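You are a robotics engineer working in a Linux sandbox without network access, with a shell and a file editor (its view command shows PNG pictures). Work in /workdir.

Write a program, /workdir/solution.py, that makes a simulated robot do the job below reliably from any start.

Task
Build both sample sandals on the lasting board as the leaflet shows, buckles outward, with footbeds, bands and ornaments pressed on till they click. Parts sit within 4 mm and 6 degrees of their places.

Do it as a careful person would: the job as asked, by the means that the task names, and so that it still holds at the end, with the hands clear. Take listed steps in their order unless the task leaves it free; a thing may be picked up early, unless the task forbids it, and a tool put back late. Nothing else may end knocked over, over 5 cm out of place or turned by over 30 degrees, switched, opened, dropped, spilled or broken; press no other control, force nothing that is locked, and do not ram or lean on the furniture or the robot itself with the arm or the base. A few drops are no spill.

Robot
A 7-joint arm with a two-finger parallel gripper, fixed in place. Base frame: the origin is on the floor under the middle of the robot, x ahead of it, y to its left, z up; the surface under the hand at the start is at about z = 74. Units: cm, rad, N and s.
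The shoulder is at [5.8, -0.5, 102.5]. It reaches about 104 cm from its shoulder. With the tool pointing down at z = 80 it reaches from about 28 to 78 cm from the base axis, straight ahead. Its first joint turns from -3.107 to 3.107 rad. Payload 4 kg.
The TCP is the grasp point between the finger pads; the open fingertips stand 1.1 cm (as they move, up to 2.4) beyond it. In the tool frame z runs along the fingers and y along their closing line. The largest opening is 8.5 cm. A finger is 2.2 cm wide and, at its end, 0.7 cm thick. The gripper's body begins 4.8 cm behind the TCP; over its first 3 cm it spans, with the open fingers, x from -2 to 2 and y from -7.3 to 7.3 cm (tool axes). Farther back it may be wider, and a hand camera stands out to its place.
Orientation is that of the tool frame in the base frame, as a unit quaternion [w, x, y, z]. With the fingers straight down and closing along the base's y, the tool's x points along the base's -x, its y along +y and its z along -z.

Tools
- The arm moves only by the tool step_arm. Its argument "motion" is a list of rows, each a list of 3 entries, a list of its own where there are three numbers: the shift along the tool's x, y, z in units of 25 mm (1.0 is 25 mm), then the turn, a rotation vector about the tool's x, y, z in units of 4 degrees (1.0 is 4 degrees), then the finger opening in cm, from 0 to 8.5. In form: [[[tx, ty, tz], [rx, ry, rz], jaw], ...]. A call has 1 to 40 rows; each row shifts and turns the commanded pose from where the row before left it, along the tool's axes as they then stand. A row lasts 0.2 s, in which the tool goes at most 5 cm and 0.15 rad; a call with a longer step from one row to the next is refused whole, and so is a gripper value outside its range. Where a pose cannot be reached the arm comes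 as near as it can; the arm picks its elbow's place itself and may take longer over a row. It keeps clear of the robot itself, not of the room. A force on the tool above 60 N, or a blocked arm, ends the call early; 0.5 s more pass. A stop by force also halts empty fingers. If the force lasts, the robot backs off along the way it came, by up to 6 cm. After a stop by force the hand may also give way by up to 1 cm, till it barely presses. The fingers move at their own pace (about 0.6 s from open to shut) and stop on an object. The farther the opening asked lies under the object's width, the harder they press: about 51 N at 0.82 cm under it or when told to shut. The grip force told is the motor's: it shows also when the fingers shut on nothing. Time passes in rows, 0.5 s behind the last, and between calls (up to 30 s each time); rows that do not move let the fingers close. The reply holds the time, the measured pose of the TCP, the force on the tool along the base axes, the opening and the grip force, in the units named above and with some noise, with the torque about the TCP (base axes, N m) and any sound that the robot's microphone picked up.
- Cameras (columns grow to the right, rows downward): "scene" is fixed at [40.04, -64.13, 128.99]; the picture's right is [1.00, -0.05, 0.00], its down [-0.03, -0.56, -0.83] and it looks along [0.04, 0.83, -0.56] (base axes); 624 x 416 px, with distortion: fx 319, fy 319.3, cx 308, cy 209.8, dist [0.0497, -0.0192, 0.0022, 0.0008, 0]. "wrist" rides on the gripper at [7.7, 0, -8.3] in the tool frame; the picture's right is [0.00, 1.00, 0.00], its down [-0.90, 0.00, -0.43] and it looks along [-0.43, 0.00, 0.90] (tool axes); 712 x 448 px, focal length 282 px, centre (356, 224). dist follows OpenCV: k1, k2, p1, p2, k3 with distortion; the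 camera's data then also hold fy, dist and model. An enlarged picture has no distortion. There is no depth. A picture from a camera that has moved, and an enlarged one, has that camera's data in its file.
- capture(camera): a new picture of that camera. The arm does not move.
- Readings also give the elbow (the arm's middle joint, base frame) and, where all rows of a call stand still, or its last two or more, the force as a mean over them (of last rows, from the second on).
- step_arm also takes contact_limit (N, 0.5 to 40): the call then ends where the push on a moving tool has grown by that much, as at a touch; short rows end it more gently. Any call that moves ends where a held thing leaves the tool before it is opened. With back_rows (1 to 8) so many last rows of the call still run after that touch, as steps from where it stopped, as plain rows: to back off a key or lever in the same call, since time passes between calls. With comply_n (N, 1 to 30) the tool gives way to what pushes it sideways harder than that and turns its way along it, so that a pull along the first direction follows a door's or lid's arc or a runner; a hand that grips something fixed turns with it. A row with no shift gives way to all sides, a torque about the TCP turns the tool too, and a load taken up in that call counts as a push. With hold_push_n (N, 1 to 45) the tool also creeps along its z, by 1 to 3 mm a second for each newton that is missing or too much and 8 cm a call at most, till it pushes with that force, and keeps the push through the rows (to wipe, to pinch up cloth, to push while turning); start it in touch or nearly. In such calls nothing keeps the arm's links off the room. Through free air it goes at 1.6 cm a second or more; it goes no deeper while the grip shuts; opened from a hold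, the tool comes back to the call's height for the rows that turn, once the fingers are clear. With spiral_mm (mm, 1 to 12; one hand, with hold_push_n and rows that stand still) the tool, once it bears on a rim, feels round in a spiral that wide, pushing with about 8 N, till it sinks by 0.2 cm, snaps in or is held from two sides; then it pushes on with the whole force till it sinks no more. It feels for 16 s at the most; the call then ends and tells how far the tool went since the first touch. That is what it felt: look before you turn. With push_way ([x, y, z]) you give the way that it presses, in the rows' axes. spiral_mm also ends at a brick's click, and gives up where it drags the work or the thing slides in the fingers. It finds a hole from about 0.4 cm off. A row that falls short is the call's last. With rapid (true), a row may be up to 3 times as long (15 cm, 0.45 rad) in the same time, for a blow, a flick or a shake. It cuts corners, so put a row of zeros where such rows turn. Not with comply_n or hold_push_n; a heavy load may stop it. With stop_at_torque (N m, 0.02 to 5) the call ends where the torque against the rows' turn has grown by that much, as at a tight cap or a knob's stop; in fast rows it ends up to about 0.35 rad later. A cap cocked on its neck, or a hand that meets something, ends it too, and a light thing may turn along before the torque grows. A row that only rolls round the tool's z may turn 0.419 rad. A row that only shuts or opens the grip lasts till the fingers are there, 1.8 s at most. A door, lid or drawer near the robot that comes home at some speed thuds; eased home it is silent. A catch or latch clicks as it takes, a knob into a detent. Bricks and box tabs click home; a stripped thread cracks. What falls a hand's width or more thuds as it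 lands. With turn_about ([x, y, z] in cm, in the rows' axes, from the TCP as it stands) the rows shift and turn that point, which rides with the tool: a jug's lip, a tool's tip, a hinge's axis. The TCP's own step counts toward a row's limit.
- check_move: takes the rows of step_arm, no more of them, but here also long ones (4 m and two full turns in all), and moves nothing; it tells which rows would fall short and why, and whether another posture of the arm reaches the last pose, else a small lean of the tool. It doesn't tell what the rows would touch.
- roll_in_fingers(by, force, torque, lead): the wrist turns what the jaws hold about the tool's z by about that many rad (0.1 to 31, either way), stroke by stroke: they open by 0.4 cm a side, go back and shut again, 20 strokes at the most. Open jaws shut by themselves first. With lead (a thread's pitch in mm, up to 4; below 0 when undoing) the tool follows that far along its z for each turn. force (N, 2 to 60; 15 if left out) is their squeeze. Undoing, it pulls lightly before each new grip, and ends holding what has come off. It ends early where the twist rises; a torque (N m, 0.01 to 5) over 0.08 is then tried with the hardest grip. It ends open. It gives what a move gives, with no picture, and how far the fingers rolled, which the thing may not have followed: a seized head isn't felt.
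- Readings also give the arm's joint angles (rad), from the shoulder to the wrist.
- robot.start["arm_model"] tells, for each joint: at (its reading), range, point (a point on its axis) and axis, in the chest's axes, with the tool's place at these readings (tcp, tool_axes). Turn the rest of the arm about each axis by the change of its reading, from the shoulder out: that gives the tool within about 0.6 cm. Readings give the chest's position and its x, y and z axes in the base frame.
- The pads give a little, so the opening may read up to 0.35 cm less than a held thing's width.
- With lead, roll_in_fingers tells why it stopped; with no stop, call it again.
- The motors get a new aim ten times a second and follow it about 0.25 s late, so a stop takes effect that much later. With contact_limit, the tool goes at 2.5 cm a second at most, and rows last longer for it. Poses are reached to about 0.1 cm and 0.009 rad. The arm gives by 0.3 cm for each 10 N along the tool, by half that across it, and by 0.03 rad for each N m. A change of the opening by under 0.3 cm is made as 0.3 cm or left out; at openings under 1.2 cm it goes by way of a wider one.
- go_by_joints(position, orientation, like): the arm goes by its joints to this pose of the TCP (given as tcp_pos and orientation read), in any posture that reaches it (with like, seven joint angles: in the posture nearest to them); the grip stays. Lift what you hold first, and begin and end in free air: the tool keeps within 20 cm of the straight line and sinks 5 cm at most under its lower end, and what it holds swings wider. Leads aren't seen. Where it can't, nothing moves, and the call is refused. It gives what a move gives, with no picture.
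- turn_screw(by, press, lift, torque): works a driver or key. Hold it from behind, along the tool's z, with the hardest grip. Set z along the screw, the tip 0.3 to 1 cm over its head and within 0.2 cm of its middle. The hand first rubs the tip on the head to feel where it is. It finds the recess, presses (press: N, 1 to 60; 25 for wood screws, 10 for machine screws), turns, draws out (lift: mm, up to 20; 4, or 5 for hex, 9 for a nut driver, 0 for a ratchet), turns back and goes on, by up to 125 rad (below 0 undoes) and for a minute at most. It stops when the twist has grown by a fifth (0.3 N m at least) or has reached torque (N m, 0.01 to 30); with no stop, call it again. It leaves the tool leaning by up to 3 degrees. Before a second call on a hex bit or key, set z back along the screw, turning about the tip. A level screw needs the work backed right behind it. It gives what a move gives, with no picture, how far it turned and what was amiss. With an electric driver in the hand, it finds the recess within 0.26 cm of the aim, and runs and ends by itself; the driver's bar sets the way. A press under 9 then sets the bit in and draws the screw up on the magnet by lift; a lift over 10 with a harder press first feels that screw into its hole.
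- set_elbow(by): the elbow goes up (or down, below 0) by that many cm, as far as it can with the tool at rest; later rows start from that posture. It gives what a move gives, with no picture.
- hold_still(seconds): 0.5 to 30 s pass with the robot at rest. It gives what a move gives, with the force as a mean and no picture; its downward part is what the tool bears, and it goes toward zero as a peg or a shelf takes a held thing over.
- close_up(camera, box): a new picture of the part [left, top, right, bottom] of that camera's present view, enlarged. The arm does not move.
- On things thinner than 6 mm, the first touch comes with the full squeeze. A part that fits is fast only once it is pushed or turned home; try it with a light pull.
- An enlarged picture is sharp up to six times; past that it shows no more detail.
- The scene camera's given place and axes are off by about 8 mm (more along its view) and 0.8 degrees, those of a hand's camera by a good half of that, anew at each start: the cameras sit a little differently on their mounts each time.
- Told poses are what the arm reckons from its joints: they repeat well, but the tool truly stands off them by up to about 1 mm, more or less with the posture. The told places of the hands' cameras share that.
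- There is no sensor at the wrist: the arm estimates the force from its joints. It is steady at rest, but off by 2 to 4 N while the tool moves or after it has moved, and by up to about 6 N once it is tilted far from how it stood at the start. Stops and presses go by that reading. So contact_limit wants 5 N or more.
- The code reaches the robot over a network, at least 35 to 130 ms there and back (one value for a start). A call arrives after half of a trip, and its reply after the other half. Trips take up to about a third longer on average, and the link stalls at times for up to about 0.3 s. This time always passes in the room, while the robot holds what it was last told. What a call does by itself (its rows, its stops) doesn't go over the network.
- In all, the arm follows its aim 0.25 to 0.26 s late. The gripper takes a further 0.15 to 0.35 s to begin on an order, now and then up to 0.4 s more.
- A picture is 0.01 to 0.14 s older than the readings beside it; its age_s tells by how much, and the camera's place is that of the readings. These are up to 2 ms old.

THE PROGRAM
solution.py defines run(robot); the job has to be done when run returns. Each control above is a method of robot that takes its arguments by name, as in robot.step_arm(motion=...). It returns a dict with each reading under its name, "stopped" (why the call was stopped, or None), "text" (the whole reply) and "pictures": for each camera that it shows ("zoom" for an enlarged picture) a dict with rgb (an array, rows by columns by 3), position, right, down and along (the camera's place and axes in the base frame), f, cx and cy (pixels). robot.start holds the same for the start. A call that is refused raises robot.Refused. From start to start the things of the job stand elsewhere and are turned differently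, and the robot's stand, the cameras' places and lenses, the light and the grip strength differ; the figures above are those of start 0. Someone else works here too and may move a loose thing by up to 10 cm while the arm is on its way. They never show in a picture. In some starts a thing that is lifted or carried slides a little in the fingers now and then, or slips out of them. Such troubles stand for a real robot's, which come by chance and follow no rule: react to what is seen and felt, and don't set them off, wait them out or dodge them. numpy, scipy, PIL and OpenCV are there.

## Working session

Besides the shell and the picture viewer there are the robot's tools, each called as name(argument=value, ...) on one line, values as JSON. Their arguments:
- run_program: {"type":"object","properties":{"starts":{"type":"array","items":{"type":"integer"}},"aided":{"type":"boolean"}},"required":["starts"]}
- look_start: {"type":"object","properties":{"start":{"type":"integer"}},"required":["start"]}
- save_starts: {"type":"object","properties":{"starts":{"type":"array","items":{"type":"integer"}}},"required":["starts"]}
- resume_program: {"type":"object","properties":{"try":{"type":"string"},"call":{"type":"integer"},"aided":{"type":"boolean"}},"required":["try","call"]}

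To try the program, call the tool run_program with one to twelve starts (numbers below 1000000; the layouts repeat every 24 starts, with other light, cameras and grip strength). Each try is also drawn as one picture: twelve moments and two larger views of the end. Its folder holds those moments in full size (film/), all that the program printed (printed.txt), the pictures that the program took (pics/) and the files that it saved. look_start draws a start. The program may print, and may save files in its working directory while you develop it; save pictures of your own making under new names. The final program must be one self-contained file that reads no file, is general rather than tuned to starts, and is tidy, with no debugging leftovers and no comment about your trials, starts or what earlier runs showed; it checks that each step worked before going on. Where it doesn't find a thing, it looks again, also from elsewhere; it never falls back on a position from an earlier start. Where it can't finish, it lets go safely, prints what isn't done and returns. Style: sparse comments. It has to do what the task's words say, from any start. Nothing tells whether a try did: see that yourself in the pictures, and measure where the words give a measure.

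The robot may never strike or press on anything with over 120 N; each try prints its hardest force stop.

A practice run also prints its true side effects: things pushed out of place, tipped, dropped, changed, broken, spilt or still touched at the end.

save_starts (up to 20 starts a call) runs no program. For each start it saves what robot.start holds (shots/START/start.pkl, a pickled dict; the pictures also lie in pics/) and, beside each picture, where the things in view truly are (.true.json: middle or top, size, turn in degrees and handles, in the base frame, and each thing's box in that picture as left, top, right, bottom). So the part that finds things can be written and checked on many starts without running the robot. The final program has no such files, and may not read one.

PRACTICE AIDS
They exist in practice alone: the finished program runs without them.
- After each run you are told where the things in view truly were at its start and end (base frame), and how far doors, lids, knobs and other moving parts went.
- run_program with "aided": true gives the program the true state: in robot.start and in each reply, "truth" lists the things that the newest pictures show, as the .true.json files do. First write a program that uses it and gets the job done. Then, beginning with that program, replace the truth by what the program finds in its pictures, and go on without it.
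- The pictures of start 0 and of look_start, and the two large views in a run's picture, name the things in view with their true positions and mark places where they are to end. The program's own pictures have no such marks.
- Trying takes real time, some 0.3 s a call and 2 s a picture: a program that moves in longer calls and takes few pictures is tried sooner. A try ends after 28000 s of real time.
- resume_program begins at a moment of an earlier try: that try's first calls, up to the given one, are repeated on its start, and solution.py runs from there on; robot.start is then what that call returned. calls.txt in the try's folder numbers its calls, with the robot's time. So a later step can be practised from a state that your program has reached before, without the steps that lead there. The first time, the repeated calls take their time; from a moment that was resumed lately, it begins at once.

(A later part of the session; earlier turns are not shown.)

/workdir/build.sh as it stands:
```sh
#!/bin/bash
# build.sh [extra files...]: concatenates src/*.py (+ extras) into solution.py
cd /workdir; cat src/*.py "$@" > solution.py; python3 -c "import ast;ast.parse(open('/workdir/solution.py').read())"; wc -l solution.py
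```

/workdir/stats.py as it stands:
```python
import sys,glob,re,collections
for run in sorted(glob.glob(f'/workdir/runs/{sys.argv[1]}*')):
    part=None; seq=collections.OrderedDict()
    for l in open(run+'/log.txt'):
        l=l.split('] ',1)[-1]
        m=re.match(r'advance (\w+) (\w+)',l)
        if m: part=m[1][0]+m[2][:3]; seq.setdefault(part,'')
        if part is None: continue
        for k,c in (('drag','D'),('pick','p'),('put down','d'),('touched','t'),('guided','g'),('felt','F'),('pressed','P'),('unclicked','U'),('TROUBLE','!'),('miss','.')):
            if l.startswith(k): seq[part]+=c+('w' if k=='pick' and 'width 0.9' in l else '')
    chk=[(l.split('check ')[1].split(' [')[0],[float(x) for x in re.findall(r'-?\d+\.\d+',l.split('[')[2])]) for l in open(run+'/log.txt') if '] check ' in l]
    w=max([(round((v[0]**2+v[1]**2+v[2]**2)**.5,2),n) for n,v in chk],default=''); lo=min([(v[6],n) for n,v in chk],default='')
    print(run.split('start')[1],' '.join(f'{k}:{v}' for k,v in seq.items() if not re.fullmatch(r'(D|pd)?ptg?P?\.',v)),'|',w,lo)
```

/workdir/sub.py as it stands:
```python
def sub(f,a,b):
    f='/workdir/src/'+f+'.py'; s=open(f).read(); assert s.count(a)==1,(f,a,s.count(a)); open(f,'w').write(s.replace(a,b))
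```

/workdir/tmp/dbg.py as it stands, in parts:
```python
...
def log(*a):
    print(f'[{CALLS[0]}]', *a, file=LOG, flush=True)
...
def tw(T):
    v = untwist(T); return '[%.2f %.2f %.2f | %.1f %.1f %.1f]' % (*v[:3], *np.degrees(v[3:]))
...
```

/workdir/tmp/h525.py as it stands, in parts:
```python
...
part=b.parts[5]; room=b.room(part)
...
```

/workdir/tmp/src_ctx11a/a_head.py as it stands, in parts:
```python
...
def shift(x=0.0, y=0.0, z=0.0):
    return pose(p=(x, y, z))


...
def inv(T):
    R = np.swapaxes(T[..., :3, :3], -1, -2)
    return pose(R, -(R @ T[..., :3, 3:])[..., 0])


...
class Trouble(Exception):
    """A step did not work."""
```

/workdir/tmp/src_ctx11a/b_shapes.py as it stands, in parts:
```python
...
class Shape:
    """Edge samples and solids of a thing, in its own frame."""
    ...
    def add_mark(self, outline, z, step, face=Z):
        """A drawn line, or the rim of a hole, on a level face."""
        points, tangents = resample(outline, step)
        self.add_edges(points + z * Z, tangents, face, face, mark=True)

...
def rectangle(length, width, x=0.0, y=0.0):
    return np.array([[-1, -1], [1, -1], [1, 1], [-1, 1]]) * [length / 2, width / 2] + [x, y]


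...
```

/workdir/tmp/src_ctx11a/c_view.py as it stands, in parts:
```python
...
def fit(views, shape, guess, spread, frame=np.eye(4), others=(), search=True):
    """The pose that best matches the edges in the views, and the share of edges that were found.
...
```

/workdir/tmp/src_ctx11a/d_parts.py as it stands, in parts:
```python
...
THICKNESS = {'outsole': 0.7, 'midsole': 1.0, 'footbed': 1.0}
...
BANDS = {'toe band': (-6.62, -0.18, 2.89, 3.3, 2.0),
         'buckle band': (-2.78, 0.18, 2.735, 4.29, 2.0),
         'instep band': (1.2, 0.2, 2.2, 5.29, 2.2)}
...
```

```bash
cd /workdir; cp -r src tmp/src_ctx12a; python3 - <<'E'
from sub import sub
sub('d_parts', '''def sole_shape(kind, side):
''', '''def add_slots(shape, band, side, z, step):
    x, y, half, _, breadth = BANDS[band]
    for leg in (-half, half):
        shape.add_mark(rectangle(breadth + 0.17, 0.47, x, side * y + leg), z, step)


def sole_shape(kind, side):
''')
sub('d_parts', '''        for x, y, half, _, breadth in BANDS.values():
            for leg in (-half, half):
                shape.add_mark(rectangle(breadth + 0.17, 0.47, x, side * y + leg), THICKNESS[kind] - 0.03, 0.2)
''', '''        for band in BANDS:
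            add_slots(shape, band, side, THICKNESS[kind] - 0.03, 0.2)
''')
sub('k_work', '''            raise Trouble('its base is not where it was')
''', '''            raise Trouble('its base is not where it was')
        if part.kind in BANDS:
            # Seen at a slant, the outline tells only roughly where along the sole the slots lie.
            slots = Shape()
            add_slots(slots, part.kind, part.side, THICKNESS['footbed'] - 0.07, 0.07)
            with contextlib.suppress(Trouble):
                closer, share = fit([view], slots, place, [0.35, 0.1, 0.01, 0.001, 0.001, 0.005],
                                    shift(*slots.points.mean(0)), others)
                log('slots', tw(inv(place) @ closer), round(share, 2))  #DEV
                place = closer if share > 0.7 else place
''')
E
sed -n '/def hover/,/cannot be put on/p' src/k_work.py | head -5; cat tmp/h525.py; cat src/e_arm.py src/f_room.py
```

```text
    def hover(self, part):
        """Holds the part above its seat so that the camera sees both; returns which way round it will go on."""
        room, seat = self.room(), self.seat(part)
        goals = seat @ part.symmetries @ inv(self.held)
        feet = apply(seat, part.points[part.points[:, 2] < 0.01]) + part.depth * Z
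exec(open('dev.py').read())
run='057_start525'
d=pickle.loads(pickle.load(open(rdir(run)+'/cks.pkl','rb'))[206])
b=Builder(Fake(525))
for k in 'board leaflet table edge lasts camera'.split(): setattr(b,k,d[k])
for p,T,dn in zip(b.parts,d['poses'],d['done']): p.pose=T; p.done=dn
part=b.parts[5]; room=b.room(part)
final=free_costs(room,part,b.seat(part),2.0)[part.twins].min(0); here=free_costs(room,part,part.pose)
g=(here+final).argmin(); print(part.grasps[g], here[g], final[g])
b.in_hand=part; b.held=inv(part.grasps[g]); b.width=part.widths[g]; b.arm.gap=7.5
goal=b.seat(part)@inv(b.held); room=b.room()
print(joints_for(goal), room.allows(goal[None],opening(b.width),over=-0.25), room.arm_clearance(joints_for(goal[None])[0]))
seat=b.seat(part)
for way in (-1,1):
  for up in (8,9.5,11,12.5,14):
    off=seat[:3,1]*way*7.5+up*Z
    tools = pose(p=off * grid((0, 0.5, 1), (0,), (1,))[:, [0, 0, 2]]) @ goal
    j,s=joints_for(tools); print(way,up,s,room.arm_clearance(j),room.hand_clearance(tools,7.5,b.load()))


# ---------------------------------------------------------------- the arm

SHOULDER = np.array([6.0, 0.0, 102.48])
UPPER, FORE, HAND = 42.08, 31.44, 30.95
HALF_TURN = np.diag([-1.0, -1.0, 1.0])
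OPEN = 8.5
GIVE = np.array([0.02, 0.02, 0.06])  # cm for each N


def pointing_down(yaw, pitch=0.0):
    """Tool axes with the camera's side towards yaw and the fingers leaning that way by pitch."""
    return turn(Z, yaw) @ np.diag([1.0, -1.0, -1.0]) @ turn(Y, pitch)


def joints_for(T):
    """Joint angles with the elbow up, and how far they keep from their limits (below 0: out of reach)."""
    R = T[..., :3, :3]
    d = T[..., :3, 3] - HAND * R[..., 2] - SHOULDER
    q1 = np.arctan2(d[..., 1], d[..., 0])
    q4 = np.arccos(np.clip(((d ** 2).sum(-1) - UPPER ** 2 - FORE ** 2) / (2 * UPPER * FORE), -1, 1))
    q2 = (np.arctan2(np.hypot(d[..., 0], d[..., 1]), d[..., 2])
          - np.arctan2(FORE * np.sin(q4), UPPER + FORE * np.cos(q4)))
    M = np.swapaxes(turn(Z, q1) @ turn(Y, q2 + q4), -1, -2) @ R @ HALF_TURN
    sign = np.where(np.abs(np.arctan2(M[..., 1, 2], M[..., 0, 2])) < 2.3, 1, -1)
    q5 = -np.arctan2(sign * M[..., 1, 2], sign * M[..., 0, 2])
    q6 = sign * np.arccos(np.clip(M[..., 2, 2], -1, 1))
    q7 = -np.arctan2(sign * M[..., 2, 1], -sign * M[..., 2, 0])
    slack = np.min([q4 - 0.3, 2.4 - q4, 1.95 - np.abs(q6), np.abs(q6) - 0.12, 2.85 - np.abs(q7), 2.8 - np.abs(q1)], 0)
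    return np.stack([q1, q2, 0 * q1, q4, q5, q6, q7], -1), slack


def links(q):
    """Elbow, wrist and tool pose at the joint angles q."""
    R = turn(Z, q[..., 0]) @ turn(Y, q[..., 1])
    elbow = SHOULDER + UPPER * R[..., 2]
    R = R @ turn(Z, -q[..., 2]) @ turn(Y, q[..., 3])
    wrist = elbow + FORE * R[..., 2]
    R = R @ turn(Z, -q[..., 4]) @ turn(Y, q[..., 5]) @ turn(Z, -q[..., 6]) @ HALF_TURN
    return elbow, wrist, pose(R, wrist + HAND * R[..., 2])


def tool_pose(reply):
    return pose(Rotation.from_quat(np.roll(reply['orientation'], -1)).as_matrix(), reply['tcp_pos'])


class Arm:
    """The robot's controls, with the latest readings and the pose last asked for."""

    def __init__(self, robot):
        self.robot, self.jaw, self.clicks, self.unloaded = robot, OPEN, 0, np.zeros(3)
        self.note(robot.start, tool_pose(robot.start))

    def note(self, reply, aim):
        self.tool, self.joints = tool_pose(reply), np.array(reply['joint angles'])
        self.force, self.gap = np.array(reply['contact_force']), reply['finger_gap']
        self.stopped, self.squeezing = reply['stopped'], reply['finger_force'] > 5
        self.aim = self.tool if self.stopped else aim
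        self.clicks += reply['text'].partition('heard:')[2].count('snap')
        return self.stopped

    def glide(self, target=None, jaw=None, step=2.0, rest=0, **options):
        """Goes straight to target in rows of at most step; returns why it stopped early, if it did."""
        target = self.aim if target is None else target
        self.jaw = self.jaw if jaw is None else jaw
        whole = untwist(inv(self.aim) @ target)
        count = int(np.clip(np.ceil(max(np.linalg.norm(whole[:3]) / step, np.linalg.norm(whole[3:]) / 0.08)),
                            1, 40 - rest))
        poses = [twist(whole * k / count) for k in range(count + 1)]
        moves = [untwist(inv(a) @ b) for a, b in zip(poses, poses[1:])] + [np.zeros(6)] * rest
        rows = [[(v[:3] / 2.5).tolist(), (np.degrees(v[3:]) / 4).tolist(), float(self.jaw)] for v in moves]
        start = self.aim
        if self.note(self.robot.step_arm(motion=rows, **options), target) and 'as far along' in self.stopped:
            done = apply(inv(start), self.tool[:3, 3]) @ whole[:3] / (whole[:3] @ whole[:3] + 1e-6)
            self.aim = start @ twist(whole * np.clip(done, 0, 1))
        return self.stopped

    def grip(self, jaw):
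        return self.glide(jaw=float(np.clip(jaw, 0, OPEN)), rest=2)

    def move(self, target, **options):
        if self.glide(target, **options):
            raise Trouble(f'the arm {self.stopped}')

    def lift_off(self, height):
        """Draws up the empty fingers; after a press the robot may stop once, taking them for loaded."""
        target = shift(z=height) @ self.aim
        if self.glide(target):
            self.move(target)

    def touch(self, target, step=0.15, near=0.45):
        """Goes slowly towards target until something is felt; the force is noisy, so a touch must repeat."""
        self.unloaded, last = self.force, None
        for _ in range(4):
            if self.glide(target, step=step, contact_limit=6) and 'as was asked' not in self.stopped:
                raise Trouble(f'the arm {self.stopped}')
            repeated = last is not None and apart(self.tool, last)[0] < 0.2
            if not self.stopped or repeated or apart(self.tool, target)[0] < near:
                return
            last = self.tool

    def press(self, limit, floor):
        """Pushes down, harder while nothing gives, until it clicks, reaches floor or slides off; then eases off."""
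        clicks, level, first, force = self.clicks, self.aim[:3, :3], self.tool, min(12, limit)
        for _ in range(14):
            height, missing = self.tool[2, 3], force * Z - (self.force - self.unloaded)
            if (height < floor or self.clicks > clicks or (force == limit and missing[2] < 2)
                    or np.linalg.norm((self.tool - first)[:2, 3]) > 0.35):
                break
            if self.glide(pose(first[:3, :3] @ self.tool[:3, :3].T @ self.aim[:3, :3],
                               self.aim[:3, 3] - np.clip(missing * GIVE, -0.7, 0.7)), step=0.25, rest=1):
                break
            if height - self.tool[2, 3] < 0.15:
                force = min(force + 7, limit)
        self.glide(pose(level, self.tool[:3, 3]), step=1.0)

    def feel_round(self, force):
        """Feels round in a small spiral for the hole under the held part."""
        reply = self.robot.step_arm(motion=[[[0, 0, 0], [0, 0, 0], float(self.jaw)]] * 2, hold_push_n=force,
                                    spiral_mm=3, push_way=(-self.tool[2, :3]).tolist())
        self.note(reply, self.aim + pose(p=reply['tcp_pos']) - pose(p=self.tool[:3, 3]))

    def swing(self, joints, halvings=3):
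        """Goes by the joints; a move that the robot refuses is made in shorter pieces."""
        target = links(joints)[2]
        orientation = np.roll(Rotation.from_matrix(target[:3, :3]).as_quat(), 1)
        try:
            reply = self.robot.go_by_joints(position=target[:3, 3].tolist(), orientation=orientation.tolist(),
                                            like=joints.tolist())
        except self.robot.Refused:
            if not halvings:
                return self.glide(target)
            return self.swing((self.joints + joints) / 2, halvings - 1) or self.swing(joints, halvings - 1)
        return self.note(reply, target)


# ---------------------------------------------------------------- keeping clear

CELL, EXTENT = 0.2, 125.0
MAST = np.array([-5.0, 16.0])


def box_points(box, step):
    middle, half = box[:3], box[3:]
    points = grid(*(np.linspace(-1, 1, int(np.ceil(2 * h / step)) + 1) for h in half))
    return middle + points[(np.abs(points) == 1).sum(1) >= 2] * half


@functools.lru_cache(None)
def hand_points(gap):
    """Points over the hand in the tool frame, and how far each keeps above things."""
    boxes = hand_boxes(gap)
    fingers = np.vstack([box_points(box, 0.75) for box in boxes[[2, 3, 5, 6]]])
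    housings = np.array([[8.3, 0, -9.7, 1.7, 1.3, 1.8], [-2.8, 0, -11, 2.8, 1.9, 2.5], [3.9, 0, -15.8, 3.9, 4.7, 1.8]])
    body = [box_points(box, 1.6) for box in [*boxes[[0, 1, 4, 7]], *housings]]
    body = np.vstack(body + [np.c_[circle(4.0, count=12), np.full(12, z)] for z in (-10, -14, -18)])
    return np.vstack([fingers, body]), np.r_[np.full(len(fingers), 0.03), np.full(len(body), 0.5)]


def cells(points):
    return np.clip(((points[..., :2] + EXTENT) / CELL).astype(np.int32), 0, int(2 * EXTENT / CELL) - 1)


class Room:
    """What stands about: heights over the table, the leaflet, the scene camera and the robot's mast."""

    def __init__(self, camera, leaflet=None, level=TABLE):
        self.camera, self.leaflet = camera, leaflet
        self.heights = np.full((int(2 * EXTENT / CELL),) * 2, level, np.float32)

    def add(self, shape, T, margin=0.25):
        for low, high in shape.hulls:
            low, high = apply(T, low), apply(T, high)
            upright = abs(unit(high[0] - low[0])[2]) > 0.99
            self.fill(low[:, :2] if upright else hull_of(np.vstack([low, high])), max(*low[:, 2], *high[:, 2]), margin)

    def fill(self, outline, top, margin):
        corners = (outline + EXTENT) / CELL - 0.5
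        low = np.maximum(corners.min(0) - margin / CELL - 1, 0).astype(int)
        high = (corners.max(0) + margin / CELL + 3).astype(int)
        patch = self.heights[low[1]:high[1], low[0]:high[0]]
        patch[swollen(drawn([corners - low], patch.shape), margin / CELL) & (patch < top)] = top

    def height(self, points):
        at = cells(points)
        return self.heights[at[..., 1], at[..., 0]]

    def to_leaflet(self, points):
        """Distance from the leaflet, or a little less."""
        if self.leaflet is None:
            return np.full(points.shape[:-1], 99.0)
        q = apply(inv(self.leaflet), points)
        along = unit(np.diff(LEAFLET_SIDE, axis=0))
        out = np.c_[along[:, 1], -along[:, 0]]
        across = (q[..., ::2] @ out.T - (LEAFLET_SIDE[:-1] * out).sum(1)).max(-1)
        return np.hypot(np.maximum(across, 0), np.maximum(np.abs(q[..., 1]) - LEAFLET_WIDTH / 2, 0))

    def to_tall_things(self, points):
        return np.min([self.to_leaflet(points), np.linalg.norm(points - self.camera, axis=-1) - 4,
                       np.linalg.norm(points[..., :2] - MAST, axis=-1) - 4], 0)

    def arm_clearance(self, joints):
        elbow, wrist, tool = links(joints)
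        palm = tool[..., :3, 3] - 12 * tool[..., :3, 2]
        clearance = np.inf
        for a, b, radius in ((SHOULDER + 0 * elbow, elbow, 4.7), (elbow, wrist, 4.6), (wrist, palm, 4.2)):
            axis = a[..., None, :] + np.linspace(0, 1, 18)[:, None] * (b - a)[..., None, :]
            clearance = np.minimum(clearance, self.to_tall_things(axis).min(-1) - radius)
        return np.minimum(clearance, (axis[..., 2] - self.height(axis)).min(-1) - 8)

    def hand_clearance(self, tools, gap, load=None):
        """Height to spare over things, and distance from the leaflet and the camera."""
        points, keep = hand_points(round(gap, 1))
        if load is not None:
            points, keep = np.vstack([points, load]), np.r_[keep, np.zeros(len(load))]
        over, beside = np.zeros((2, len(tools)))
        for k in range(0, len(tools), 500):
            world = points @ np.swapaxes(tools[k:k + 500, :3, :3], 1, 2) + tools[k:k + 500, None, :3, 3]
            over[k:k + 500] = (world[..., 2] - self.height(world) - keep).min(1)
            beside[k:k + 500] = self.to_tall_things(world).min(1)
        return over, beside

    def allows(self, tools, gap, load=None, over=0.0, beside=1.0):
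        """Which of the tool poses the arm reaches without touching anything."""
        joints, slack = joints_for(tools)
        good = slack > 0
        if good.any():
            good[good] = self.arm_clearance(joints[good]) > beside
        if good.any():
            above, away = self.hand_clearance(tools[good], gap, load)
            good[good] = (above > over) & (away > beside)
        return good

    def passable(self, start, goal, gap, load):
        """Whether the joints can go evenly from start to goal with room to spare."""
        count = int(np.abs(goal - start).max() / 0.04 + np.abs(goal - start)[:4].max() / 0.015) + 3
        joints = np.linspace(start, goal, count)
        tools = links(joints)[2]
        moved = np.abs(joints - start).max(1), np.abs(joints - goal).max(1)
        ease = np.clip(np.minimum(*moved) / 0.15, 0, 1)
        for free, wanted in zip((self.arm_clearance(joints), *self.hand_clearance(tools, gap, load)), (1.8, 1.5, 1.8)):
            ends = np.where(moved[0] < moved[1], free[0], free[-1]) - 0.15
            if (free < np.minimum(ends, wanted) * (1 - ease) + wanted * ease).any():
                return False
        return True

    def route(self, start, goal, gap, load=None, trail=()):
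        """Postures to pass through on the way to goal; trail holds those by which the arm has come."""
        def above(joints):
            tool = links(joints)[2]
            inward = unit((SHOULDER - tool[:3, 3]) * [1, 1, 0])
            for up, back in [(5, 0), (5, 4), (11, 0), (11, 8), (20, 0), (20, 12), (34, 5), (34, 18)]:
                raised, slack = joints_for(shift(*(up * Z + back * inward)) @ tool)
                if slack > -0.1:
                    yield raised
            for lift in (0.12, 0.3, 0.55):
                yield joints - lift * np.eye(7)[1]

        stops = [start, goal, *above(start), *above(goal), *trail]
        for stop in stops[2:]:
            stops += [np.r_[stop[:6], end[6]] for end in (start, goal) if abs(end[6] - stop[6]) > 0.5]
        places = links(np.array(stops))[2][:, :3, 3]
        costs = (12 + np.linalg.norm(places[:, None] - places, axis=2)
                 + 4 * np.abs(np.array(stops)[:, None] - stops).max(2))
        checked = set()
        while True:
            before = dijkstra(costs, indices=0, return_predecessors=True)[1]
            if before[1] < 0:
                raise Trouble('there is no free way for the arm')
            path = [1]
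            while path[0] != 0:
                path.insert(0, before[path[0]])
            for leg in zip(path, path[1:]):
                if leg not in checked and not self.passable(stops[leg[0]], stops[leg[1]], gap, load):
                    costs[leg] = np.inf
                    break
                checked.add(leg)
            else:
                return [hop for a, b in zip(path, path[1:]) for hop in hops(stops[a], stops[b])]


def hops(start, goal):
    """Splits a move of the joints into pieces in which the tool keeps near a straight line."""
    places = links(np.linspace(start, goal, 11))[2][:, :3, 3]
    bulge = np.linalg.norm(places - np.linspace(places[0], places[-1], 11), axis=1).max()
    if bulge < 9 and places[:, 2].min() > places[[0, -1], 2].min() - 2.5:
        return [goal]
    middle = (start + goal) / 2
    return hops(start, middle) + hops(middle, goal)
```

```bash
cd /workdir; ./build.sh tmp/dbg.py
```

```text
2404 solution.py
```

run_program(starts=[528,529,530,531,532,533,534,535,536,537,538,539])

```text
start 528: the program ran to its end; ended at 942 s after 535 calls; force stops 0; side effects: none; picture: runs/058_start528/film.png
truly, at the start (base frame, cm): left outsole middle [63.0, 10.5, 75.1], turned 92.0 degrees; left midsole middle [72.7, 58.9, 74.5], turned 88.0 degrees; right outsole middle [62.1, 45.8, 75.1], turned 93.0 degrees; right midsole middle [70.6, 0.4, 74.5], turned 90.0 degrees; left footbed middle [62.9, -18.4, 74.5], turned -37.0 degrees; toe band middle [47.1, 7.7, 75.0], turned 7.0 degrees; flower ornament middle [46.6, 44.9, 74.5], turned -92.0 degrees; buckle band middle [41.3, 54.1, 75.0], turned -56.0 degrees; instep band middle [36.6, 1.7, 75.1], turned 54.0 degrees; concho ornament middle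 [46.0, 15.3, 74.5], turned 112.0 degrees; right footbed middle [61.8, 74.9, 74.5], turned 46.0 degrees; toe band middle [43.9, 73.1, 75.0], turned 171.0 degrees; flower ornament middle [45.0, 28.5, 74.5], turned 168.0 degrees; buckle band middle [51.4, -0.9, 75.0], turned -91.0 degrees; instep band middle [46.4, 66.1, 75.1], turned 105.0 degrees; concho ornament middle [50.8, 53.7, 74.5], turned -17.0 degrees
truly, at the end (base frame, cm): left outsole middle [62.1, 22.8, 76.7], turned 90.0 degrees; left midsole middle [62.1, 22.9, 76.9], turned 90.0 degrees; right outsole middle [62.0, 33.3, 76.7], turned 89.0 degrees; right midsole middle [62.0, 33.3, 76.9], turned 89.0 degrees; left footbed middle [62.1, 22.8, 78.0], turned 90.0 degrees; toe band middle [55.5, 23.1, 79.8], turned 90.0 degrees; flower ornament middle [55.5, 23.1, 81.8], turned -135.0 degrees; buckle band middle [59.4, 22.7, 80.1], turned 90.0 degrees; instep band middle [63.3, 22.7, 80.8], turned 90.0 degrees; concho ornament middle [63.3, 22.7, 83.8], turned 71.0 degrees; right footbed middle [62.0, 33.3, 78.0], turned 90.0 degrees; toe band middle [55.4, 33.1, 79.8], turned 89.0 degrees; flower ornament middle [55.4, 33.1, 81.8], turned 135.0 degrees; buckle band middle [59.2, 33.4, 80.1], turned 90.0 degrees; instep band middle [63.2, 33.4, 80.8], turned 89.0 degrees; concho ornament middle [63.2, 33.4, 83.8], turned -47.0 degrees
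left flower: it has slid in the fingers
Both sandals are built.

start 529: the program ran to its end; ended at 961 s after 509 calls; force stops 0; side effects: none; picture: runs/058_start529/film.png
truly, at the start (base frame, cm): left outsole middle [68.3, -4.7, 75.1], turned 91.0 degrees; left midsole middle [70.6, 40.9, 74.5], turned -96.0 degrees; right outsole middle [70.0, 30.0, 75.1], turned 92.0 degrees; right midsole middle [66.8, -16.8, 74.5], turned 85.0 degrees; left footbed middle [71.2, -31.2, 74.5], turned 103.0 degrees; toe band middle [53.2, -3.9, 76.0], turned 121.0 degrees; flower ornament middle [39.5, 41.1, 74.5], turned -6.0 degrees; buckle band middle [51.2, 60.5, 75.0], turned -168.0 degrees; instep band middle [69.9, -38.0, 75.2], turned -172.0 degrees; concho ornament middle [41.5, -14.4, 74.5], turned 82.0 degrees; right footbed middle [75.6, 60.5, 74.5], turned 99.0 degrees; toe band middle [51.7, 45.7, 75.0], turned 84.0 degrees; flower ornament middle [50.0, 23.0, 74.5], turned 124.0 degrees; buckle band middle [48.5, -12.9, 75.0], turned -40.0 degrees; instep band middle [39.7, 52.0, 75.1], turned 145.0 degrees; concho ornament middle [53.6, 33.1, 74.5], turned 84.0 degrees
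truly, at the end (base frame, cm): left outsole middle [67.2, 7.8, 76.7], turned 90.0 degrees; left midsole middle [67.2, 7.9, 76.9], turned 90.0 degrees; right outsole middle [67.2, 18.3, 76.7], turned 89.0 degrees; right midsole middle [67.2, 18.4, 76.9], turned 89.0 degrees; left footbed middle [67.2, 7.8, 78.0], turned 90.0 degrees; toe band middle [60.5, 8.1, 79.8], turned 90.0 degrees; flower ornament middle [60.5, 8.1, 81.8], turned -45.0 degrees; buckle band middle [64.4, 7.7, 80.1], turned 90.0 degrees; instep band middle [68.3, 7.7, 80.8], turned 90.0 degrees; concho ornament middle [68.3, 7.7, 83.8], turned 115.0 degrees; right footbed middle [67.2, 18.3, 77.9], turned 89.0 degrees; toe band middle [60.5, 18.2, 79.8], turned 89.0 degrees; flower ornament middle [60.5, 18.2, 81.8], turned 89.0 degrees; buckle band middle [64.4, 18.5, 80.0], turned 89.0 degrees; instep band middle [68.3, 18.4, 80.8], turned 89.0 degrees; concho ornament middle [68.3, 18.4, 83.8], turned 57.0 degrees
right buckle band: the arm stopped on its way: the held thing left the tool; the commanded pose is now the measured one
Both sandals are built.

start 530: the program ran to its end; ended at 867 s after 470 calls; force stops 0; side effects: none; picture: runs/058_start530/film.png
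truly, at the start (base frame, cm): left outsole middle [64.9, 4.9, 75.1], turned 85.0 degrees; left midsole middle [59.8, 53.3, 74.5], turned 82.0 degrees; right outsole middle [65.6, 40.5, 75.1], turned 90.0 degrees; right midsole middle [63.4, -7.0, 74.5], turned 88.0 degrees; left footbed middle [76.8, -23.1, 74.5], turned -119.0 degrees; toe band middle [45.2, 6.0, 76.0], turned 87.0 degrees; flower ornament middle [46.5, 23.7, 74.5], turned 94.0 degrees; buckle band middle [37.9, 61.7, 75.0], turned 141.0 degrees; instep band middle [50.9, -19.8, 75.1], turned -137.0 degrees; concho ornament middle [50.2, 6.6, 74.5], turned 87.0 degrees; right footbed middle [56.1, 67.1, 74.5], turned -105.0 degrees; toe band middle [42.3, 50.5, 75.0], turned -12.0 degrees; flower ornament middle [36.6, -3.9, 74.5], turned -28.0 degrees; buckle band middle [47.7, -9.2, 75.0], turned -74.0 degrees; instep band middle [28.7, 56.1, 75.1], turned 83.0 degrees; concho ornament middle [48.0, 39.7, 74.5], turned 18.0 degrees
truly, at the end (base frame, cm): left outsole middle [62.1, 17.9, 76.7], turned 90.0 degrees; left midsole middle [62.1, 17.9, 76.9], turned 89.0 degrees; right outsole middle [62.2, 28.3, 76.7], turned 90.0 degrees; right midsole middle [62.2, 28.3, 76.9], turned 90.0 degrees; left footbed middle [62.1, 17.9, 78.0], turned 90.0 degrees; toe band middle [55.5, 18.1, 79.8], turned 90.0 degrees; flower ornament middle [55.5, 18.1, 81.8], turned 90.0 degrees; buckle band middle [59.3, 17.7, 80.1], turned 90.0 degrees; instep band middle [63.3, 17.7, 80.8], turned 90.0 degrees; concho ornament middle [63.3, 17.7, 83.8], turned 132.0 degrees; right footbed middle [62.2, 28.3, 78.0], turned 89.0 degrees; toe band middle [55.5, 28.2, 79.8], turned 89.0 degrees; flower ornament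 middle [55.5, 28.2, 81.8], turned 45.0 degrees; buckle band middle [59.4, 28.5, 80.1], turned 89.0 degrees; instep band middle [63.3, 28.5, 80.8], turned 90.0 degrees; concho ornament middle [63.3, 28.5, 83.8], turned 18.0 degrees
Both sandals are built.

start 531: the program ran to its end; ended at 856 s after 462 calls; force stops 0; side effects: none; picture: runs/058_start531/film.png
truly, at the start (base frame, cm): left outsole middle [9.2, -60.5, 75.1], turned 2.0 degrees; left midsole middle [59.2, -60.8, 74.5], turned -16.0 degrees; right outsole middle [44.8, -59.2, 75.1], turned -1.0 degrees; right midsole middle [-0.5, -57.5, 74.5], turned -2.0 degrees; left footbed middle [-12.6, -67.2, 74.5], turned 16.0 degrees; toe band middle [12.3, -44.7, 76.0], turned -24.0 degrees; flower ornament middle [54.5, -32.8, 74.5], turned 2.0 degrees; buckle band middle [56.6, -42.5, 75.0], turned -51.0 degrees; instep band middle [-17.2, -43.3, 75.1], turned -145.0 degrees; concho ornament middle [18.8, -39.7, 74.5], turned 167.0 degrees; right footbed middle [74.2, -56.0, 74.5], turned 179.0 degrees; toe band middle [67.5, -37.4, 75.0], turned -104.0 degrees; flower ornament middle [2.0, -40.5, 74.5], turned 119.0 degrees; buckle band middle [-4.7, -41.4, 75.0], turned 1.0 degrees; instep band middle [76.3, -34.7, 75.1], turned -83.0 degrees; concho ornament middle [48.6, -39.5, 74.5], turned -33.0 degrees
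truly, at the end (base frame, cm): left outsole middle [22.8, -57.1, 76.7], turned 0.0 degrees; left midsole middle [22.8, -57.2, 76.9], turned 0.0 degrees; right outsole middle [33.3, -57.1, 76.7], turned 0.0 degrees; right midsole middle [33.4, -57.1, 76.9], turned 0.0 degrees; left footbed middle [22.8, -57.1, 78.0], turned 0.0 degrees; toe band middle [23.1, -50.5, 79.8], turned 0.0 degrees; flower ornament middle [23.1, -50.5, 81.8], turned -90.0 degrees; buckle band middle [22.7, -54.4, 80.1], turned 0.0 degrees; instep band middle [22.7, -58.3, 80.8], turned 0.0 degrees; concho ornament middle [22.7, -58.3, 83.8], turned 126.0 degrees; right footbed middle [33.3, -57.1, 78.0], turned 0.0 degrees; toe band middle [33.1, -50.5, 79.8], turned 0.0 degrees; flower ornament middle [33.1, -50.5, 81.8], turned 0.0 degrees; buckle band middle [33.5, -54.4, 80.1], turned 0.0 degrees; instep band middle [33.5, -58.3, 80.8], turned 0.0 degrees; concho ornament middle [33.5, -58.3, 83.8], turned -34.0 degrees
left instep band: the arm stopped in row 5: the held thing left the tool; the commanded pose is now the measured one
Both sandals are built.

start 532: the program ran to its end; ended at 1135 s after 595 calls; force stops 0; side effects: none; picture: runs/058_start532/film.png
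truly, at the start (base frame, cm): left outsole middle [67.7, 4.6, 75.1], turned 87.0 degrees; left midsole middle [70.2, 52.0, 74.5], turned 93.0 degrees; right outsole middle [69.4, 40.7, 75.1], turned 87.0 degrees; right midsole middle [70.3, -5.4, 74.5], turned 89.0 degrees; left footbed middle [68.4, -22.5, 74.5], turned 5.0 degrees; toe band middle [51.5, 7.9, 75.0], turned -32.0 degrees; flower ornament middle [50.3, 24.9, 74.5], turned -167.0 degrees; buckle band middle [37.2, 54.5, 75.0], turned -176.0 degrees; instep band middle [53.1, -11.7, 75.1], turned -24.0 degrees; concho ornament middle [54.5, 36.7, 74.5], turned -125.0 degrees; right footbed middle [74.4, 64.4, 74.5], turned 86.0 degrees; toe band middle [49.2, 52.9, 75.0], turned 139.0 degrees; flower ornament middle [51.8, 0.6, 74.5], turned 177.0 degrees; buckle band middle [57.1, -22.9, 75.0], turned 28.0 degrees; instep band middle [44.7, 62.7, 75.1], turned 64.0 degrees; concho ornament middle [49.5, 41.4, 74.5], turned 108.0 degrees
truly, at the end (base frame, cm): left outsole middle [67.2, 17.7, 76.7], turned 90.0 degrees; left midsole middle [67.2, 17.7, 76.9], turned 90.0 degrees; right outsole middle [67.2, 28.3, 76.7], turned 90.0 degrees; right midsole middle [67.2, 28.3, 76.9], turned 89.0 degrees; left footbed middle [67.2, 17.7, 78.0], turned 90.0 degrees; toe band middle [60.5, 17.9, 79.8], turned 90.0 degrees; flower ornament middle [60.5, 17.9, 81.8], turned -180.0 degrees; buckle band middle [64.4, 17.6, 80.1], turned 90.0 degrees; instep band middle [68.3, 17.6, 80.8], turned 90.0 degrees; concho ornament middle [68.3, 17.6, 83.8], turned -154.0 degrees; right footbed middle [67.2, 28.3, 78.0], turned 89.0 degrees; toe band middle [60.5, 28.2, 79.8], turned 90.0 degrees; flower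 ornament middle [60.5, 28.2, 81.8], turned 135.0 degrees; buckle band middle [64.4, 28.5, 80.1], turned 89.0 degrees; instep band middle [68.3, 28.5, 80.8], turned 90.0 degrees; concho ornament middle [68.3, 28.5, 83.8], turned 107.0 degrees
left outsole: the arm stopped in row 4: the held thing left the tool; the commanded pose is now the measured one
right midsole: the fingers missed it
right instep band: the arm stopped in row 1: the held thing left the tool; the commanded pose is now the measured one
right buckle band: the arm stopped in row 5: the held thing left the tool; the commanded pose is now the measured one
Both sandals are built.

start 533: the program ran to its end; ended at 821 s after 448 calls; force stops 0; side effects: none; picture: runs/058_start533/film.png
truly, at the start (base frame, cm): left outsole middle [64.8, -4.5, 75.1], turned 82.0 degrees; left midsole middle [63.5, 41.5, 74.5], turned 90.0 degrees; right outsole middle [66.0, 31.8, 75.1], turned 89.0 degrees; right midsole middle [62.9, -16.1, 74.5], turned -90.0 degrees; left footbed middle [65.7, -30.1, 74.5], turned 95.0 degrees; toe band middle [46.3, -13.3, 75.0], turned 104.0 degrees; flower ornament middle [48.1, -1.9, 74.5], turned 136.0 degrees; buckle band middle [54.7, 53.4, 75.0], turned -21.0 degrees; instep band middle [47.5, -30.4, 75.1], turned -108.0 degrees; concho ornament middle [48.0, -20.5, 74.5], turned -28.0 degrees; right footbed middle [71.2, 56.0, 74.5], turned -120.0 degrees; toe band middle [46.6, 39.7, 75.0], turned -118.0 degrees; flower ornament middle [45.2, 7.1, 74.5], turned -138.0 degrees; buckle band middle [34.8, -14.2, 75.0], turned -153.0 degrees; instep band middle [28.0, 51.2, 75.1], turned -64.0 degrees; concho ornament middle [45.7, 30.6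, 74.5], turned -9.0 degrees
truly, at the end (base frame, cm): left outsole middle [62.2, 7.8, 76.7], turned 90.0 degrees; left midsole middle [62.1, 7.7, 76.9], turned 90.0 degrees; right outsole middle [62.0, 18.2, 76.7], turned 89.0 degrees; right midsole middle [62.0, 18.3, 76.9], turned 89.0 degrees; left footbed middle [62.2, 7.8, 78.0], turned 90.0 degrees; toe band middle [55.5, 7.9, 79.8], turned -90.0 degrees; flower ornament middle [55.5, 7.9, 81.8], turned 135.0 degrees; buckle band middle [59.4, 7.6, 80.1], turned 90.0 degrees; instep band middle [63.3, 7.6, 80.8], turned 90.0 degrees; concho ornament middle [63.3, 7.6, 83.8], turned 36.0 degrees; right footbed middle [62.0, 18.2, 78.0], turned 90.0 degrees; toe band middle [55.4, 18.0, 79.8], turned 89.0 degrees; flower ornament middle [55.4, 18.0, 81.8], turned 180.0 degrees; buckle band middle [59.3, 18.4, 80.1], turned 90.0 degrees; instep band middle [63.2, 18.3, 80.8], turned 90.0 degrees; concho ornament middle [63.2, 18.3, 83.8], turned -20.0 degrees
Both sandals are built.

start 534: the program ran to its end; ended at 1058 s after 561 calls; force stops 0; side effects: none; picture: runs/058_start534/film.png
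truly, at the start (base frame, cm): left outsole middle [67.8, 1.4, 75.1], turned 92.0 degrees; left midsole middle [67.5, 46.5, 74.5], turned 89.0 degrees; right outsole middle [69.8, 36.4, 75.1], turned 91.0 degrees; right midsole middle [70.0, -10.1, 74.5], turned 88.0 degrees; left footbed middle [72.5, -20.6, 74.5], turned 91.0 degrees; toe band middle [52.1, -5.1, 75.0], turned 74.0 degrees; flower ornament middle [51.2, 48.6, 74.5], turned 73.0 degrees; buckle band middle [47.3, 60.9, 75.0], turned 55.0 degrees; instep band middle [61.3, -34.2, 75.1], turned -94.0 degrees; concho ornament middle [50.2, 26.1, 74.5], turned 56.0 degrees; right footbed middle [67.9, 64.4, 74.5], turned 177.0 degrees; toe band middle [43.3, 50.5, 75.0], turned -54.0 degrees; flower ornament middle [44.1, -7.2, 74.5], turned 155.0 degrees; buckle band middle [52.7, -27.1, 75.0], turned 10.0 degrees; instep band middle [53.0, 36.0, 75.1], turned -146.0 degrees; concho ornament middle [52.2, 53.8, 74.5], turned -102.0 degrees
truly, at the end (base frame, cm): left outsole middle [67.0, 12.8, 76.7], turned 90.0 degrees; left midsole middle [67.0, 12.8, 76.9], turned 90.0 degrees; right outsole middle [67.1, 23.4, 76.7], turned 90.0 degrees; right midsole middle [67.2, 23.4, 76.9], turned 90.0 degrees; left footbed middle [67.0, 12.8, 78.0], turned 90.0 degrees; toe band middle [60.4, 13.0, 79.8], turned 90.0 degrees; flower ornament middle [60.4, 13.0, 81.8], turned 45.0 degrees; buckle band middle [64.3, 12.7, 80.1], turned 90.0 degrees; instep band middle [68.2, 12.6, 80.8], turned 90.0 degrees; concho ornament middle [68.2, 12.6, 83.8], turned 15.0 degrees; right footbed middle [67.1, 23.4, 78.0], turned 90.0 degrees; toe band middle [60.5, 23.1, 79.8], turned 90.0 degrees; flower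 ornament middle [60.5, 23.1, 81.8], turned -135.0 degrees; buckle band middle [64.3, 23.5, 80.1], turned 90.0 degrees; instep band middle [68.3, 23.5, 80.8], turned 90.0 degrees; concho ornament middle [68.3, 23.5, 83.8], turned -158.0 degrees
left outsole: the fingers missed it
left outsole: the fingers came down on something
Both sandals are built.

start 535: the program ran to its end; ended at 1081 s after 604 calls; force stops 0; side effects: none; picture: runs/058_start535/film.png
truly, at the start (base frame, cm): left outsole middle [73.4, 1.5, 75.1], turned 92.0 degrees; left midsole middle [66.6, 48.7, 74.5], turned 91.0 degrees; right outsole middle [68.0, 35.5, 75.1], turned 88.0 degrees; right midsole middle [72.0, -9.5, 74.5], turned 84.0 degrees; left footbed middle [62.4, -19.8, 74.5], turned 88.0 degrees; toe band middle [52.4, 0.5, 76.0], turned 98.0 degrees; flower ornament middle [49.7, 22.3, 74.5], turned 73.0 degrees; buckle band middle [49.9, 46.2, 75.0], turned -82.0 degrees; instep band middle [55.5, -32.7, 75.1], turned 143.0 degrees; concho ornament middle [49.8, 16.6, 74.5], turned 160.0 degrees; right footbed middle [67.8, 58.2, 74.5], turned 90.0 degrees; toe band middle [53.0, 35.2, 75.0], turned 63.0 degrees; flower ornament middle [53.7, -10.1, 74.5], turned 123.0 degrees; buckle band middle [72.2, -30.3, 75.0], turned 79.0 degrees; instep band middle [63.9, 70.3, 75.1], turned 95.0 degrees; concho ornament middle [49.8, 27.0, 74.5], turned 90.0 degrees
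truly, at the end (base frame, cm): left outsole middle [67.1, 12.9, 76.7], turned 90.0 degrees; left midsole middle [67.1, 12.9, 76.9], turned 90.0 degrees; right outsole middle [67.1, 23.3, 76.7], turned 90.0 degrees; right midsole middle [67.0, 23.3, 76.9], turned 90.0 degrees; left footbed middle [67.1, 12.9, 78.0], turned 90.0 degrees; toe band middle [60.5, 13.1, 79.8], turned 90.0 degrees; flower ornament middle [60.5, 13.1, 81.8], turned 45.0 degrees; buckle band middle [64.3, 12.7, 80.1], turned 90.0 degrees; instep band middle [68.3, 12.7, 80.8], turned 90.0 degrees; concho ornament middle [68.3, 12.7, 83.8], turned -166.0 degrees; right footbed middle [67.1, 23.3, 78.0], turned 90.0 degrees; toe band middle [60.5, 23.1, 79.8], turned 90.0 degrees; flower ornament middle [60.5, 23.1, 81.8], turned 90.0 degrees; buckle band middle [64.3, 23.5, 80.1], turned 90.0 degrees; instep band middle [68.3, 23.5, 80.8], turned -91.0 degrees; concho ornament middle [68.3, 23.5, 83.8], turned 48.0 degrees
left instep band: the arm stopped in row 5: the held thing left the tool; the commanded pose is now the measured one
right instep band: the arm stopped on its way: the held thing left the tool; the commanded pose is now the measured one
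right instep band: the arm stopped in row 5: the held thing left the tool; the commanded pose is now the measured one
right instep band: the arm stopped on its way: the held thing left the tool; the commanded pose is now the measured one
right instep band: the arm stopped on its way: the held thing left the tool; the commanded pose is now the measured one
Both sandals are built.

start 536: the program ran to its end; ended at 1155 s after 599 calls; force stops 0; side effects: none; picture: runs/058_start536/film.png
truly, at the start (base frame, cm): left outsole middle [69.3, 4.9, 75.1], turned 88.0 degrees; left midsole middle [68.4, 50.0, 74.5], turned 92.0 degrees; right outsole middle [67.5, 40.1, 75.1], turned 92.0 degrees; right midsole middle [65.8, -5.7, 74.5], turned 93.0 degrees; left footbed middle [67.8, -15.7, 74.5], turned 90.0 degrees; toe band middle [52.1, 6.4, 75.0], turned 147.0 degrees; flower ornament middle [49.5, 24.1, 74.5], turned 9.0 degrees; buckle band middle [41.9, 60.0, 75.0], turned 6.0 degrees; instep band middle [68.6, -30.3, 75.1], turned 52.0 degrees; concho ornament middle [50.3, 14.0, 74.5], turned 77.0 degrees; right footbed middle [63.8, 63.4, 74.5], turned 85.0 degrees; toe band middle [46.6, 48.8, 75.0], turned 178.0 degrees; flower ornament middle [51.3, 30.4, 74.5], turned 89.0 degrees; buckle band middle [43.3, -4.2, 75.0], turned -135.0 degrees; instep band middle [35.1, 49.1, 75.1], turned -84.0 degrees; concho ornament middle [52.9, 46.9, 74.5], turned -62.0 degrees
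truly, at the end (base frame, cm): left outsole middle [67.1, 17.7, 76.7], turned 90.0 degrees; left midsole middle [67.1, 17.8, 76.9], turned 90.0 degrees; right outsole middle [67.1, 28.3, 76.7], turned 90.0 degrees; right midsole middle [67.1, 28.4, 76.9], turned 90.0 degrees; left footbed middle [67.1, 17.7, 78.0], turned 90.0 degrees; toe band middle [60.5, 18.0, 79.8], turned -90.0 degrees; flower ornament middle [60.5, 18.0, 81.8], turned -1.0 degrees; buckle band middle [64.4, 17.6, 80.1], turned 90.0 degrees; instep band middle [68.3, 17.6, 80.8], turned 90.0 degrees; concho ornament middle [68.3, 17.6, 83.8], turned 36.0 degrees; right footbed middle [67.1, 28.3, 78.0], turned 90.0 degrees; toe band middle [60.5, 28.2, 79.8], turned -90.0 degrees; flower ornament middle [60.5, 28.2, 81.8], turned 90.0 degrees; buckle band middle [64.4, 28.5, 80.1], turned 90.0 degrees; instep band middle [68.3, 28.5, 80.8], turned 89.0 degrees; concho ornament middle [68.3, 28.5, 83.8], turned -92.0 degrees
left footbed: the arm stopped on its way: the held thing left the tool; the commanded pose is now the measured one
left instep band: the arm stopped in row 4: the held thing left the tool; the commanded pose is now the measured one
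left toe band: the arm stopped in row 5: the held thing left the tool; the commanded pose is now the measured one
right toe band: the arm stopped on its way: the held thing left the tool; the commanded pose is now the measured one
Both sandals are built.

start 537: the program ran to its end; ended at 921 s after 493 calls; force stops 0; side effects: none; picture: runs/058_start537/film.png
truly, at the start (base frame, cm): left outsole middle [72.1, -5.2, 75.1], turned 92.0 degrees; left midsole middle [63.7, 41.6, 74.5], turned 94.0 degrees; right outsole middle [73.1, 30.9, 75.1], turned 93.0 degrees; right midsole middle [69.1, -15.8, 74.5], turned 86.0 degrees; left footbed middle [61.1, -39.5, 74.5], turned -97.0 degrees; toe band middle [53.8, -4.4, 75.0], turned -67.0 degrees; flower ornament middle [56.1, 28.9, 74.5], turned 77.0 degrees; buckle band middle [40.6, 46.9, 75.0], turned -95.0 degrees; instep band middle [73.5, -25.9, 75.1], turned -12.0 degrees; concho ornament middle [51.2, 2.4, 74.5], turned -94.0 degrees; right footbed middle [73.8, 60.8, 74.5], turned 30.0 degrees; toe band middle [48.3, 49.3, 75.0], turned -88.0 degrees; flower ornament middle [50.2, 18.9, 74.5], turned 112.0 degrees; buckle band middle [50.9, -13.8, 75.0], turned -174.0 degrees; instep band middle [50.4, 57.3, 75.1], turned 1.0 degrees; concho ornament middle [51.1, 33.3, 74.5], turned -172.0 degrees
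truly, at the end (base frame, cm): left outsole middle [67.2, 7.8, 76.7], turned 90.0 degrees; left midsole middle [67.1, 7.8, 76.9], turned 90.0 degrees; right outsole middle [67.1, 18.3, 76.7], turned 89.0 degrees; right midsole middle [67.1, 18.3, 76.9], turned 89.0 degrees; left footbed middle [67.2, 7.8, 78.0], turned 90.0 degrees; toe band middle [60.5, 8.0, 79.8], turned 90.0 degrees; flower ornament middle [60.5, 8.0, 81.8], turned 45.0 degrees; buckle band middle [64.4, 7.6, 80.1], turned 90.0 degrees; instep band middle [68.3, 7.6, 80.8], turned 90.0 degrees; concho ornament middle [68.3, 7.6, 83.8], turned -119.0 degrees; right footbed middle [67.1, 18.3, 78.0], turned 89.0 degrees; toe band middle [60.5, 18.1, 79.8], turned 89.0 degrees; flower ornament middle [60.5, 18.1, 81.8], turned 90.0 degrees; buckle band middle [64.3, 18.4, 80.1], turned 89.0 degrees; instep band middle [68.3, 18.4, 80.8], turned 89.0 degrees; concho ornament middle [68.3, 18.4, 83.8], turned -168.0 degrees
right outsole: the arm stopped on its way: the held thing left the tool; the commanded pose is now the measured one
left buckle band: the arm stopped in row 5: the held thing left the tool; the commanded pose is now the measured one
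Both sandals are built.

start 538: the program ran to its end; ended at 958 s after 524 calls; force stops 0; side effects: none; picture: runs/058_start538/film.png
truly, at the start (base frame, cm): left outsole middle [67.5, -0.9, 75.1], turned 91.0 degrees; left midsole middle [70.9, 48.9, 74.5], turned 110.0 degrees; right outsole middle [70.0, 34.8, 75.1], turned 87.0 degrees; right midsole middle [70.4, -14.2, 74.5], turned 89.0 degrees; left footbed middle [77.6, -29.7, 74.5], turned 79.0 degrees; toe band middle [51.4, -4.9, 75.0], turned -15.0 degrees; flower ornament middle [51.0, 13.3, 74.5], turned 99.0 degrees; buckle band middle [44.9, 50.2, 75.0], turned -167.0 degrees; instep band middle [55.8, -24.4, 75.1], turned -101.0 degrees; concho ornament middle [50.6, -13.5, 74.5], turned -180.0 degrees; right footbed middle [58.0, 67.6, 74.5], turned -59.0 degrees; toe band middle [54.2, 36.4, 75.0], turned -79.0 degrees; flower ornament middle [50.3, 1.5, 74.5], turned 73.0 degrees; buckle band middle [42.4, -7.2, 75.0], turned -152.0 degrees; instep band middle [52.9, 46.2, 75.1], turned -172.0 degrees; concho ornament middle [50.2, 25.2, 74.5], turned 89.0 degrees
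truly, at the end (base frame, cm): left outsole middle [67.0, 12.7, 76.7], turned 90.0 degrees; left midsole middle [67.0, 12.7, 76.9], turned 89.0 degrees; right outsole middle [67.1, 23.3, 76.7], turned 90.0 degrees; right midsole middle [67.1, 23.3, 76.9], turned 90.0 degrees; left footbed middle [67.0, 12.7, 78.0], turned 90.0 degrees; toe band middle [60.4, 13.0, 79.8], turned 90.0 degrees; flower ornament middle [60.4, 13.0, 81.8], turned 90.0 degrees; buckle band middle [64.3, 12.6, 80.1], turned 90.0 degrees; instep band middle [68.2, 12.5, 80.8], turned 90.0 degrees; concho ornament middle [68.2, 12.5, 83.8], turned 165.0 degrees; right footbed middle [67.1, 23.3, 78.0], turned 90.0 degrees; toe band middle [60.5, 23.0, 79.8], turned 91.0 degrees; flower ornament middle [60.5, 23.0, 81.8], turned 45.0 degrees; buckle band middle [64.4, 23.4, 80.1], turned 91.0 degrees; instep band middle [68.3, 23.4, 80.8], turned 90.0 degrees; concho ornament middle [68.3, 23.4, 83.8], turned 89.0 degrees
left instep band: the arm stopped on its way: the held thing left the tool; the commanded pose is now the measured one
left toe band: the arm stopped on its way: the held thing left the tool; the commanded pose is now the measured one
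Both sandals are built.

start 539: the program ran to its end; ended at 994 s after 536 calls; force stops 0; side effects: none; picture: runs/058_start539/film.png
truly, at the start (base frame, cm): left outsole middle [70.3, -0.2, 75.1], turned 92.0 degrees; left midsole middle [66.8, 46.8, 74.5], turned 93.0 degrees; right outsole middle [73.3, 36.9, 75.1], turned 91.0 degrees; right midsole middle [70.3, -10.3, 74.5], turned 89.0 degrees; left footbed middle [70.8, -27.3, 74.5], turned 143.0 degrees; toe band middle [44.3, -9.0, 75.0], turned 75.0 degrees; flower ornament middle [50.1, 29.0, 74.5], turned 92.0 degrees; buckle band middle [53.8, 56.9, 75.0], turned -175.0 degrees; instep band middle [53.6, -25.4, 75.1], turned -152.0 degrees; concho ornament middle [51.2, 9.8, 74.5], turned 172.0 degrees; right footbed middle [71.8, 59.8, 74.5], turned -107.0 degrees; toe band middle [50.5, 35.1, 76.0], turned 105.0 degrees; flower ornament middle [55.0, 3.7, 74.5], turned -33.0 degrees; buckle band middle [52.9, -13.1, 75.0], turned 70.0 degrees; instep band middle [39.5, 52.0, 75.1], turned 175.0 degrees; concho ornament middle [45.7, 47.0, 74.5], turned 21.0 degrees
truly, at the end (base frame, cm): left outsole middle [67.2, 12.8, 76.7], turned 90.0 degrees; left midsole middle [67.2, 12.8, 76.9], turned 90.0 degrees; right outsole middle [67.2, 23.2, 76.7], turned 90.0 degrees; right midsole middle [67.2, 23.2, 76.9], turned 90.0 degrees; left footbed middle [67.2, 12.8, 78.0], turned 90.0 degrees; toe band middle [60.5, 13.0, 79.8], turned 90.0 degrees; flower ornament middle [60.5, 13.0, 81.8], turned 90.0 degrees; buckle band middle [64.4, 12.6, 80.1], turned 90.0 degrees; instep band middle [68.3, 12.6, 80.8], turned 90.0 degrees; concho ornament middle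 [68.3, 12.6, 83.8], turned 160.0 degrees; right footbed middle [67.2, 23.2, 78.0], turned 90.0 degrees; toe band middle [60.5, 23.0, 79.8], turned 90.0 degrees; flower ornament middle [60.5, 23.0, 81.8], turned -90.0 degrees; buckle band middle [64.4, 23.4, 80.1], turned 90.0 degrees; instep band middle [68.3, 23.4, 80.8], turned 90.0 degrees; concho ornament middle [68.3, 23.4, 83.8], turned -25.0 degrees
right midsole: the fingers came down on something
right instep band: something lies where it was to be put down
Both sandals are built.
```

```bash
cd /workdir; python3 stats.py 058 2>&1 | head -40; grep -h "slots" runs/058_start5*/log.txt | awk '{print $NF}' | sort -n | head -12 | tr '\n' ' '
```

```text
528 rfoo:DDDptP.. lflo:p!pt. | (0.25, 'left buckle band') (0.8, 'left toe band')
529 rbuc:pwdp!pdpdptP. | (0.23, 'right toe band') (0.78, 'right buckle band')
530  | (0.23, 'right toe band') (0.84, 'left buckle band')
531 rfoo:DDptP. lins:p!pdptP. | (0.22, 'right footbed') (0.77, 'left buckle band')
532 lout:p!pt. rmid:p!pt. rfoo:DptP.. rins:pwdp!. rbuc:p!pdptg. lcon:ptgF. | (0.26, 'right buckle band') (0.76, 'left buckle band')
533 rfoo:DDptP. | (0.27, 'right instep band') (0.81, 'right concho')
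534 lout:p!p!Dpt. rfoo:DptgFP. lins:ptPU.. lbuc:pwdptP. rbuc:pwdptgP. ltoe:ptPU.. rtoe:pdptgFPUtP. | (0.45, 'left buckle band') (0.71, 'left buckle band')
535 lins:p!ptP. rins:pwd!pw!pdp!p!pdptP. | (0.25, 'left instep band') (0.74, 'right buckle band')
536 lfoo:p!ptP. rfoo:DDptP.. lins:p!pdptP. rins:pwdptP. ltoe:pdp!ptP. rtoe:pd!ptPU.. rcon:ptgF. | (0.23, 'right buckle band') (0.75, 'right buckle band')
537 rout:p!pt. rfoo:DDptP. lbuc:p!pdptP. rflo:ptgF. | (0.21, 'left buckle band') (0.71, 'right concho')
538 lins:pdp!ptP. ltoe:pd!pdptP. | (0.48, 'right buckle band') (0.74, 'right buckle band')
539 rmid:p!pt. rfoo:DDptP. rins:pd!pdptP. ltoe:pwdptP. | (0.18, 'left toe band') (0.75, 'right concho')
0.79 0.81 0.85 0.87 0.87 0.88 0.88 0.89 0.89 0.89 0.89 0.89 
```

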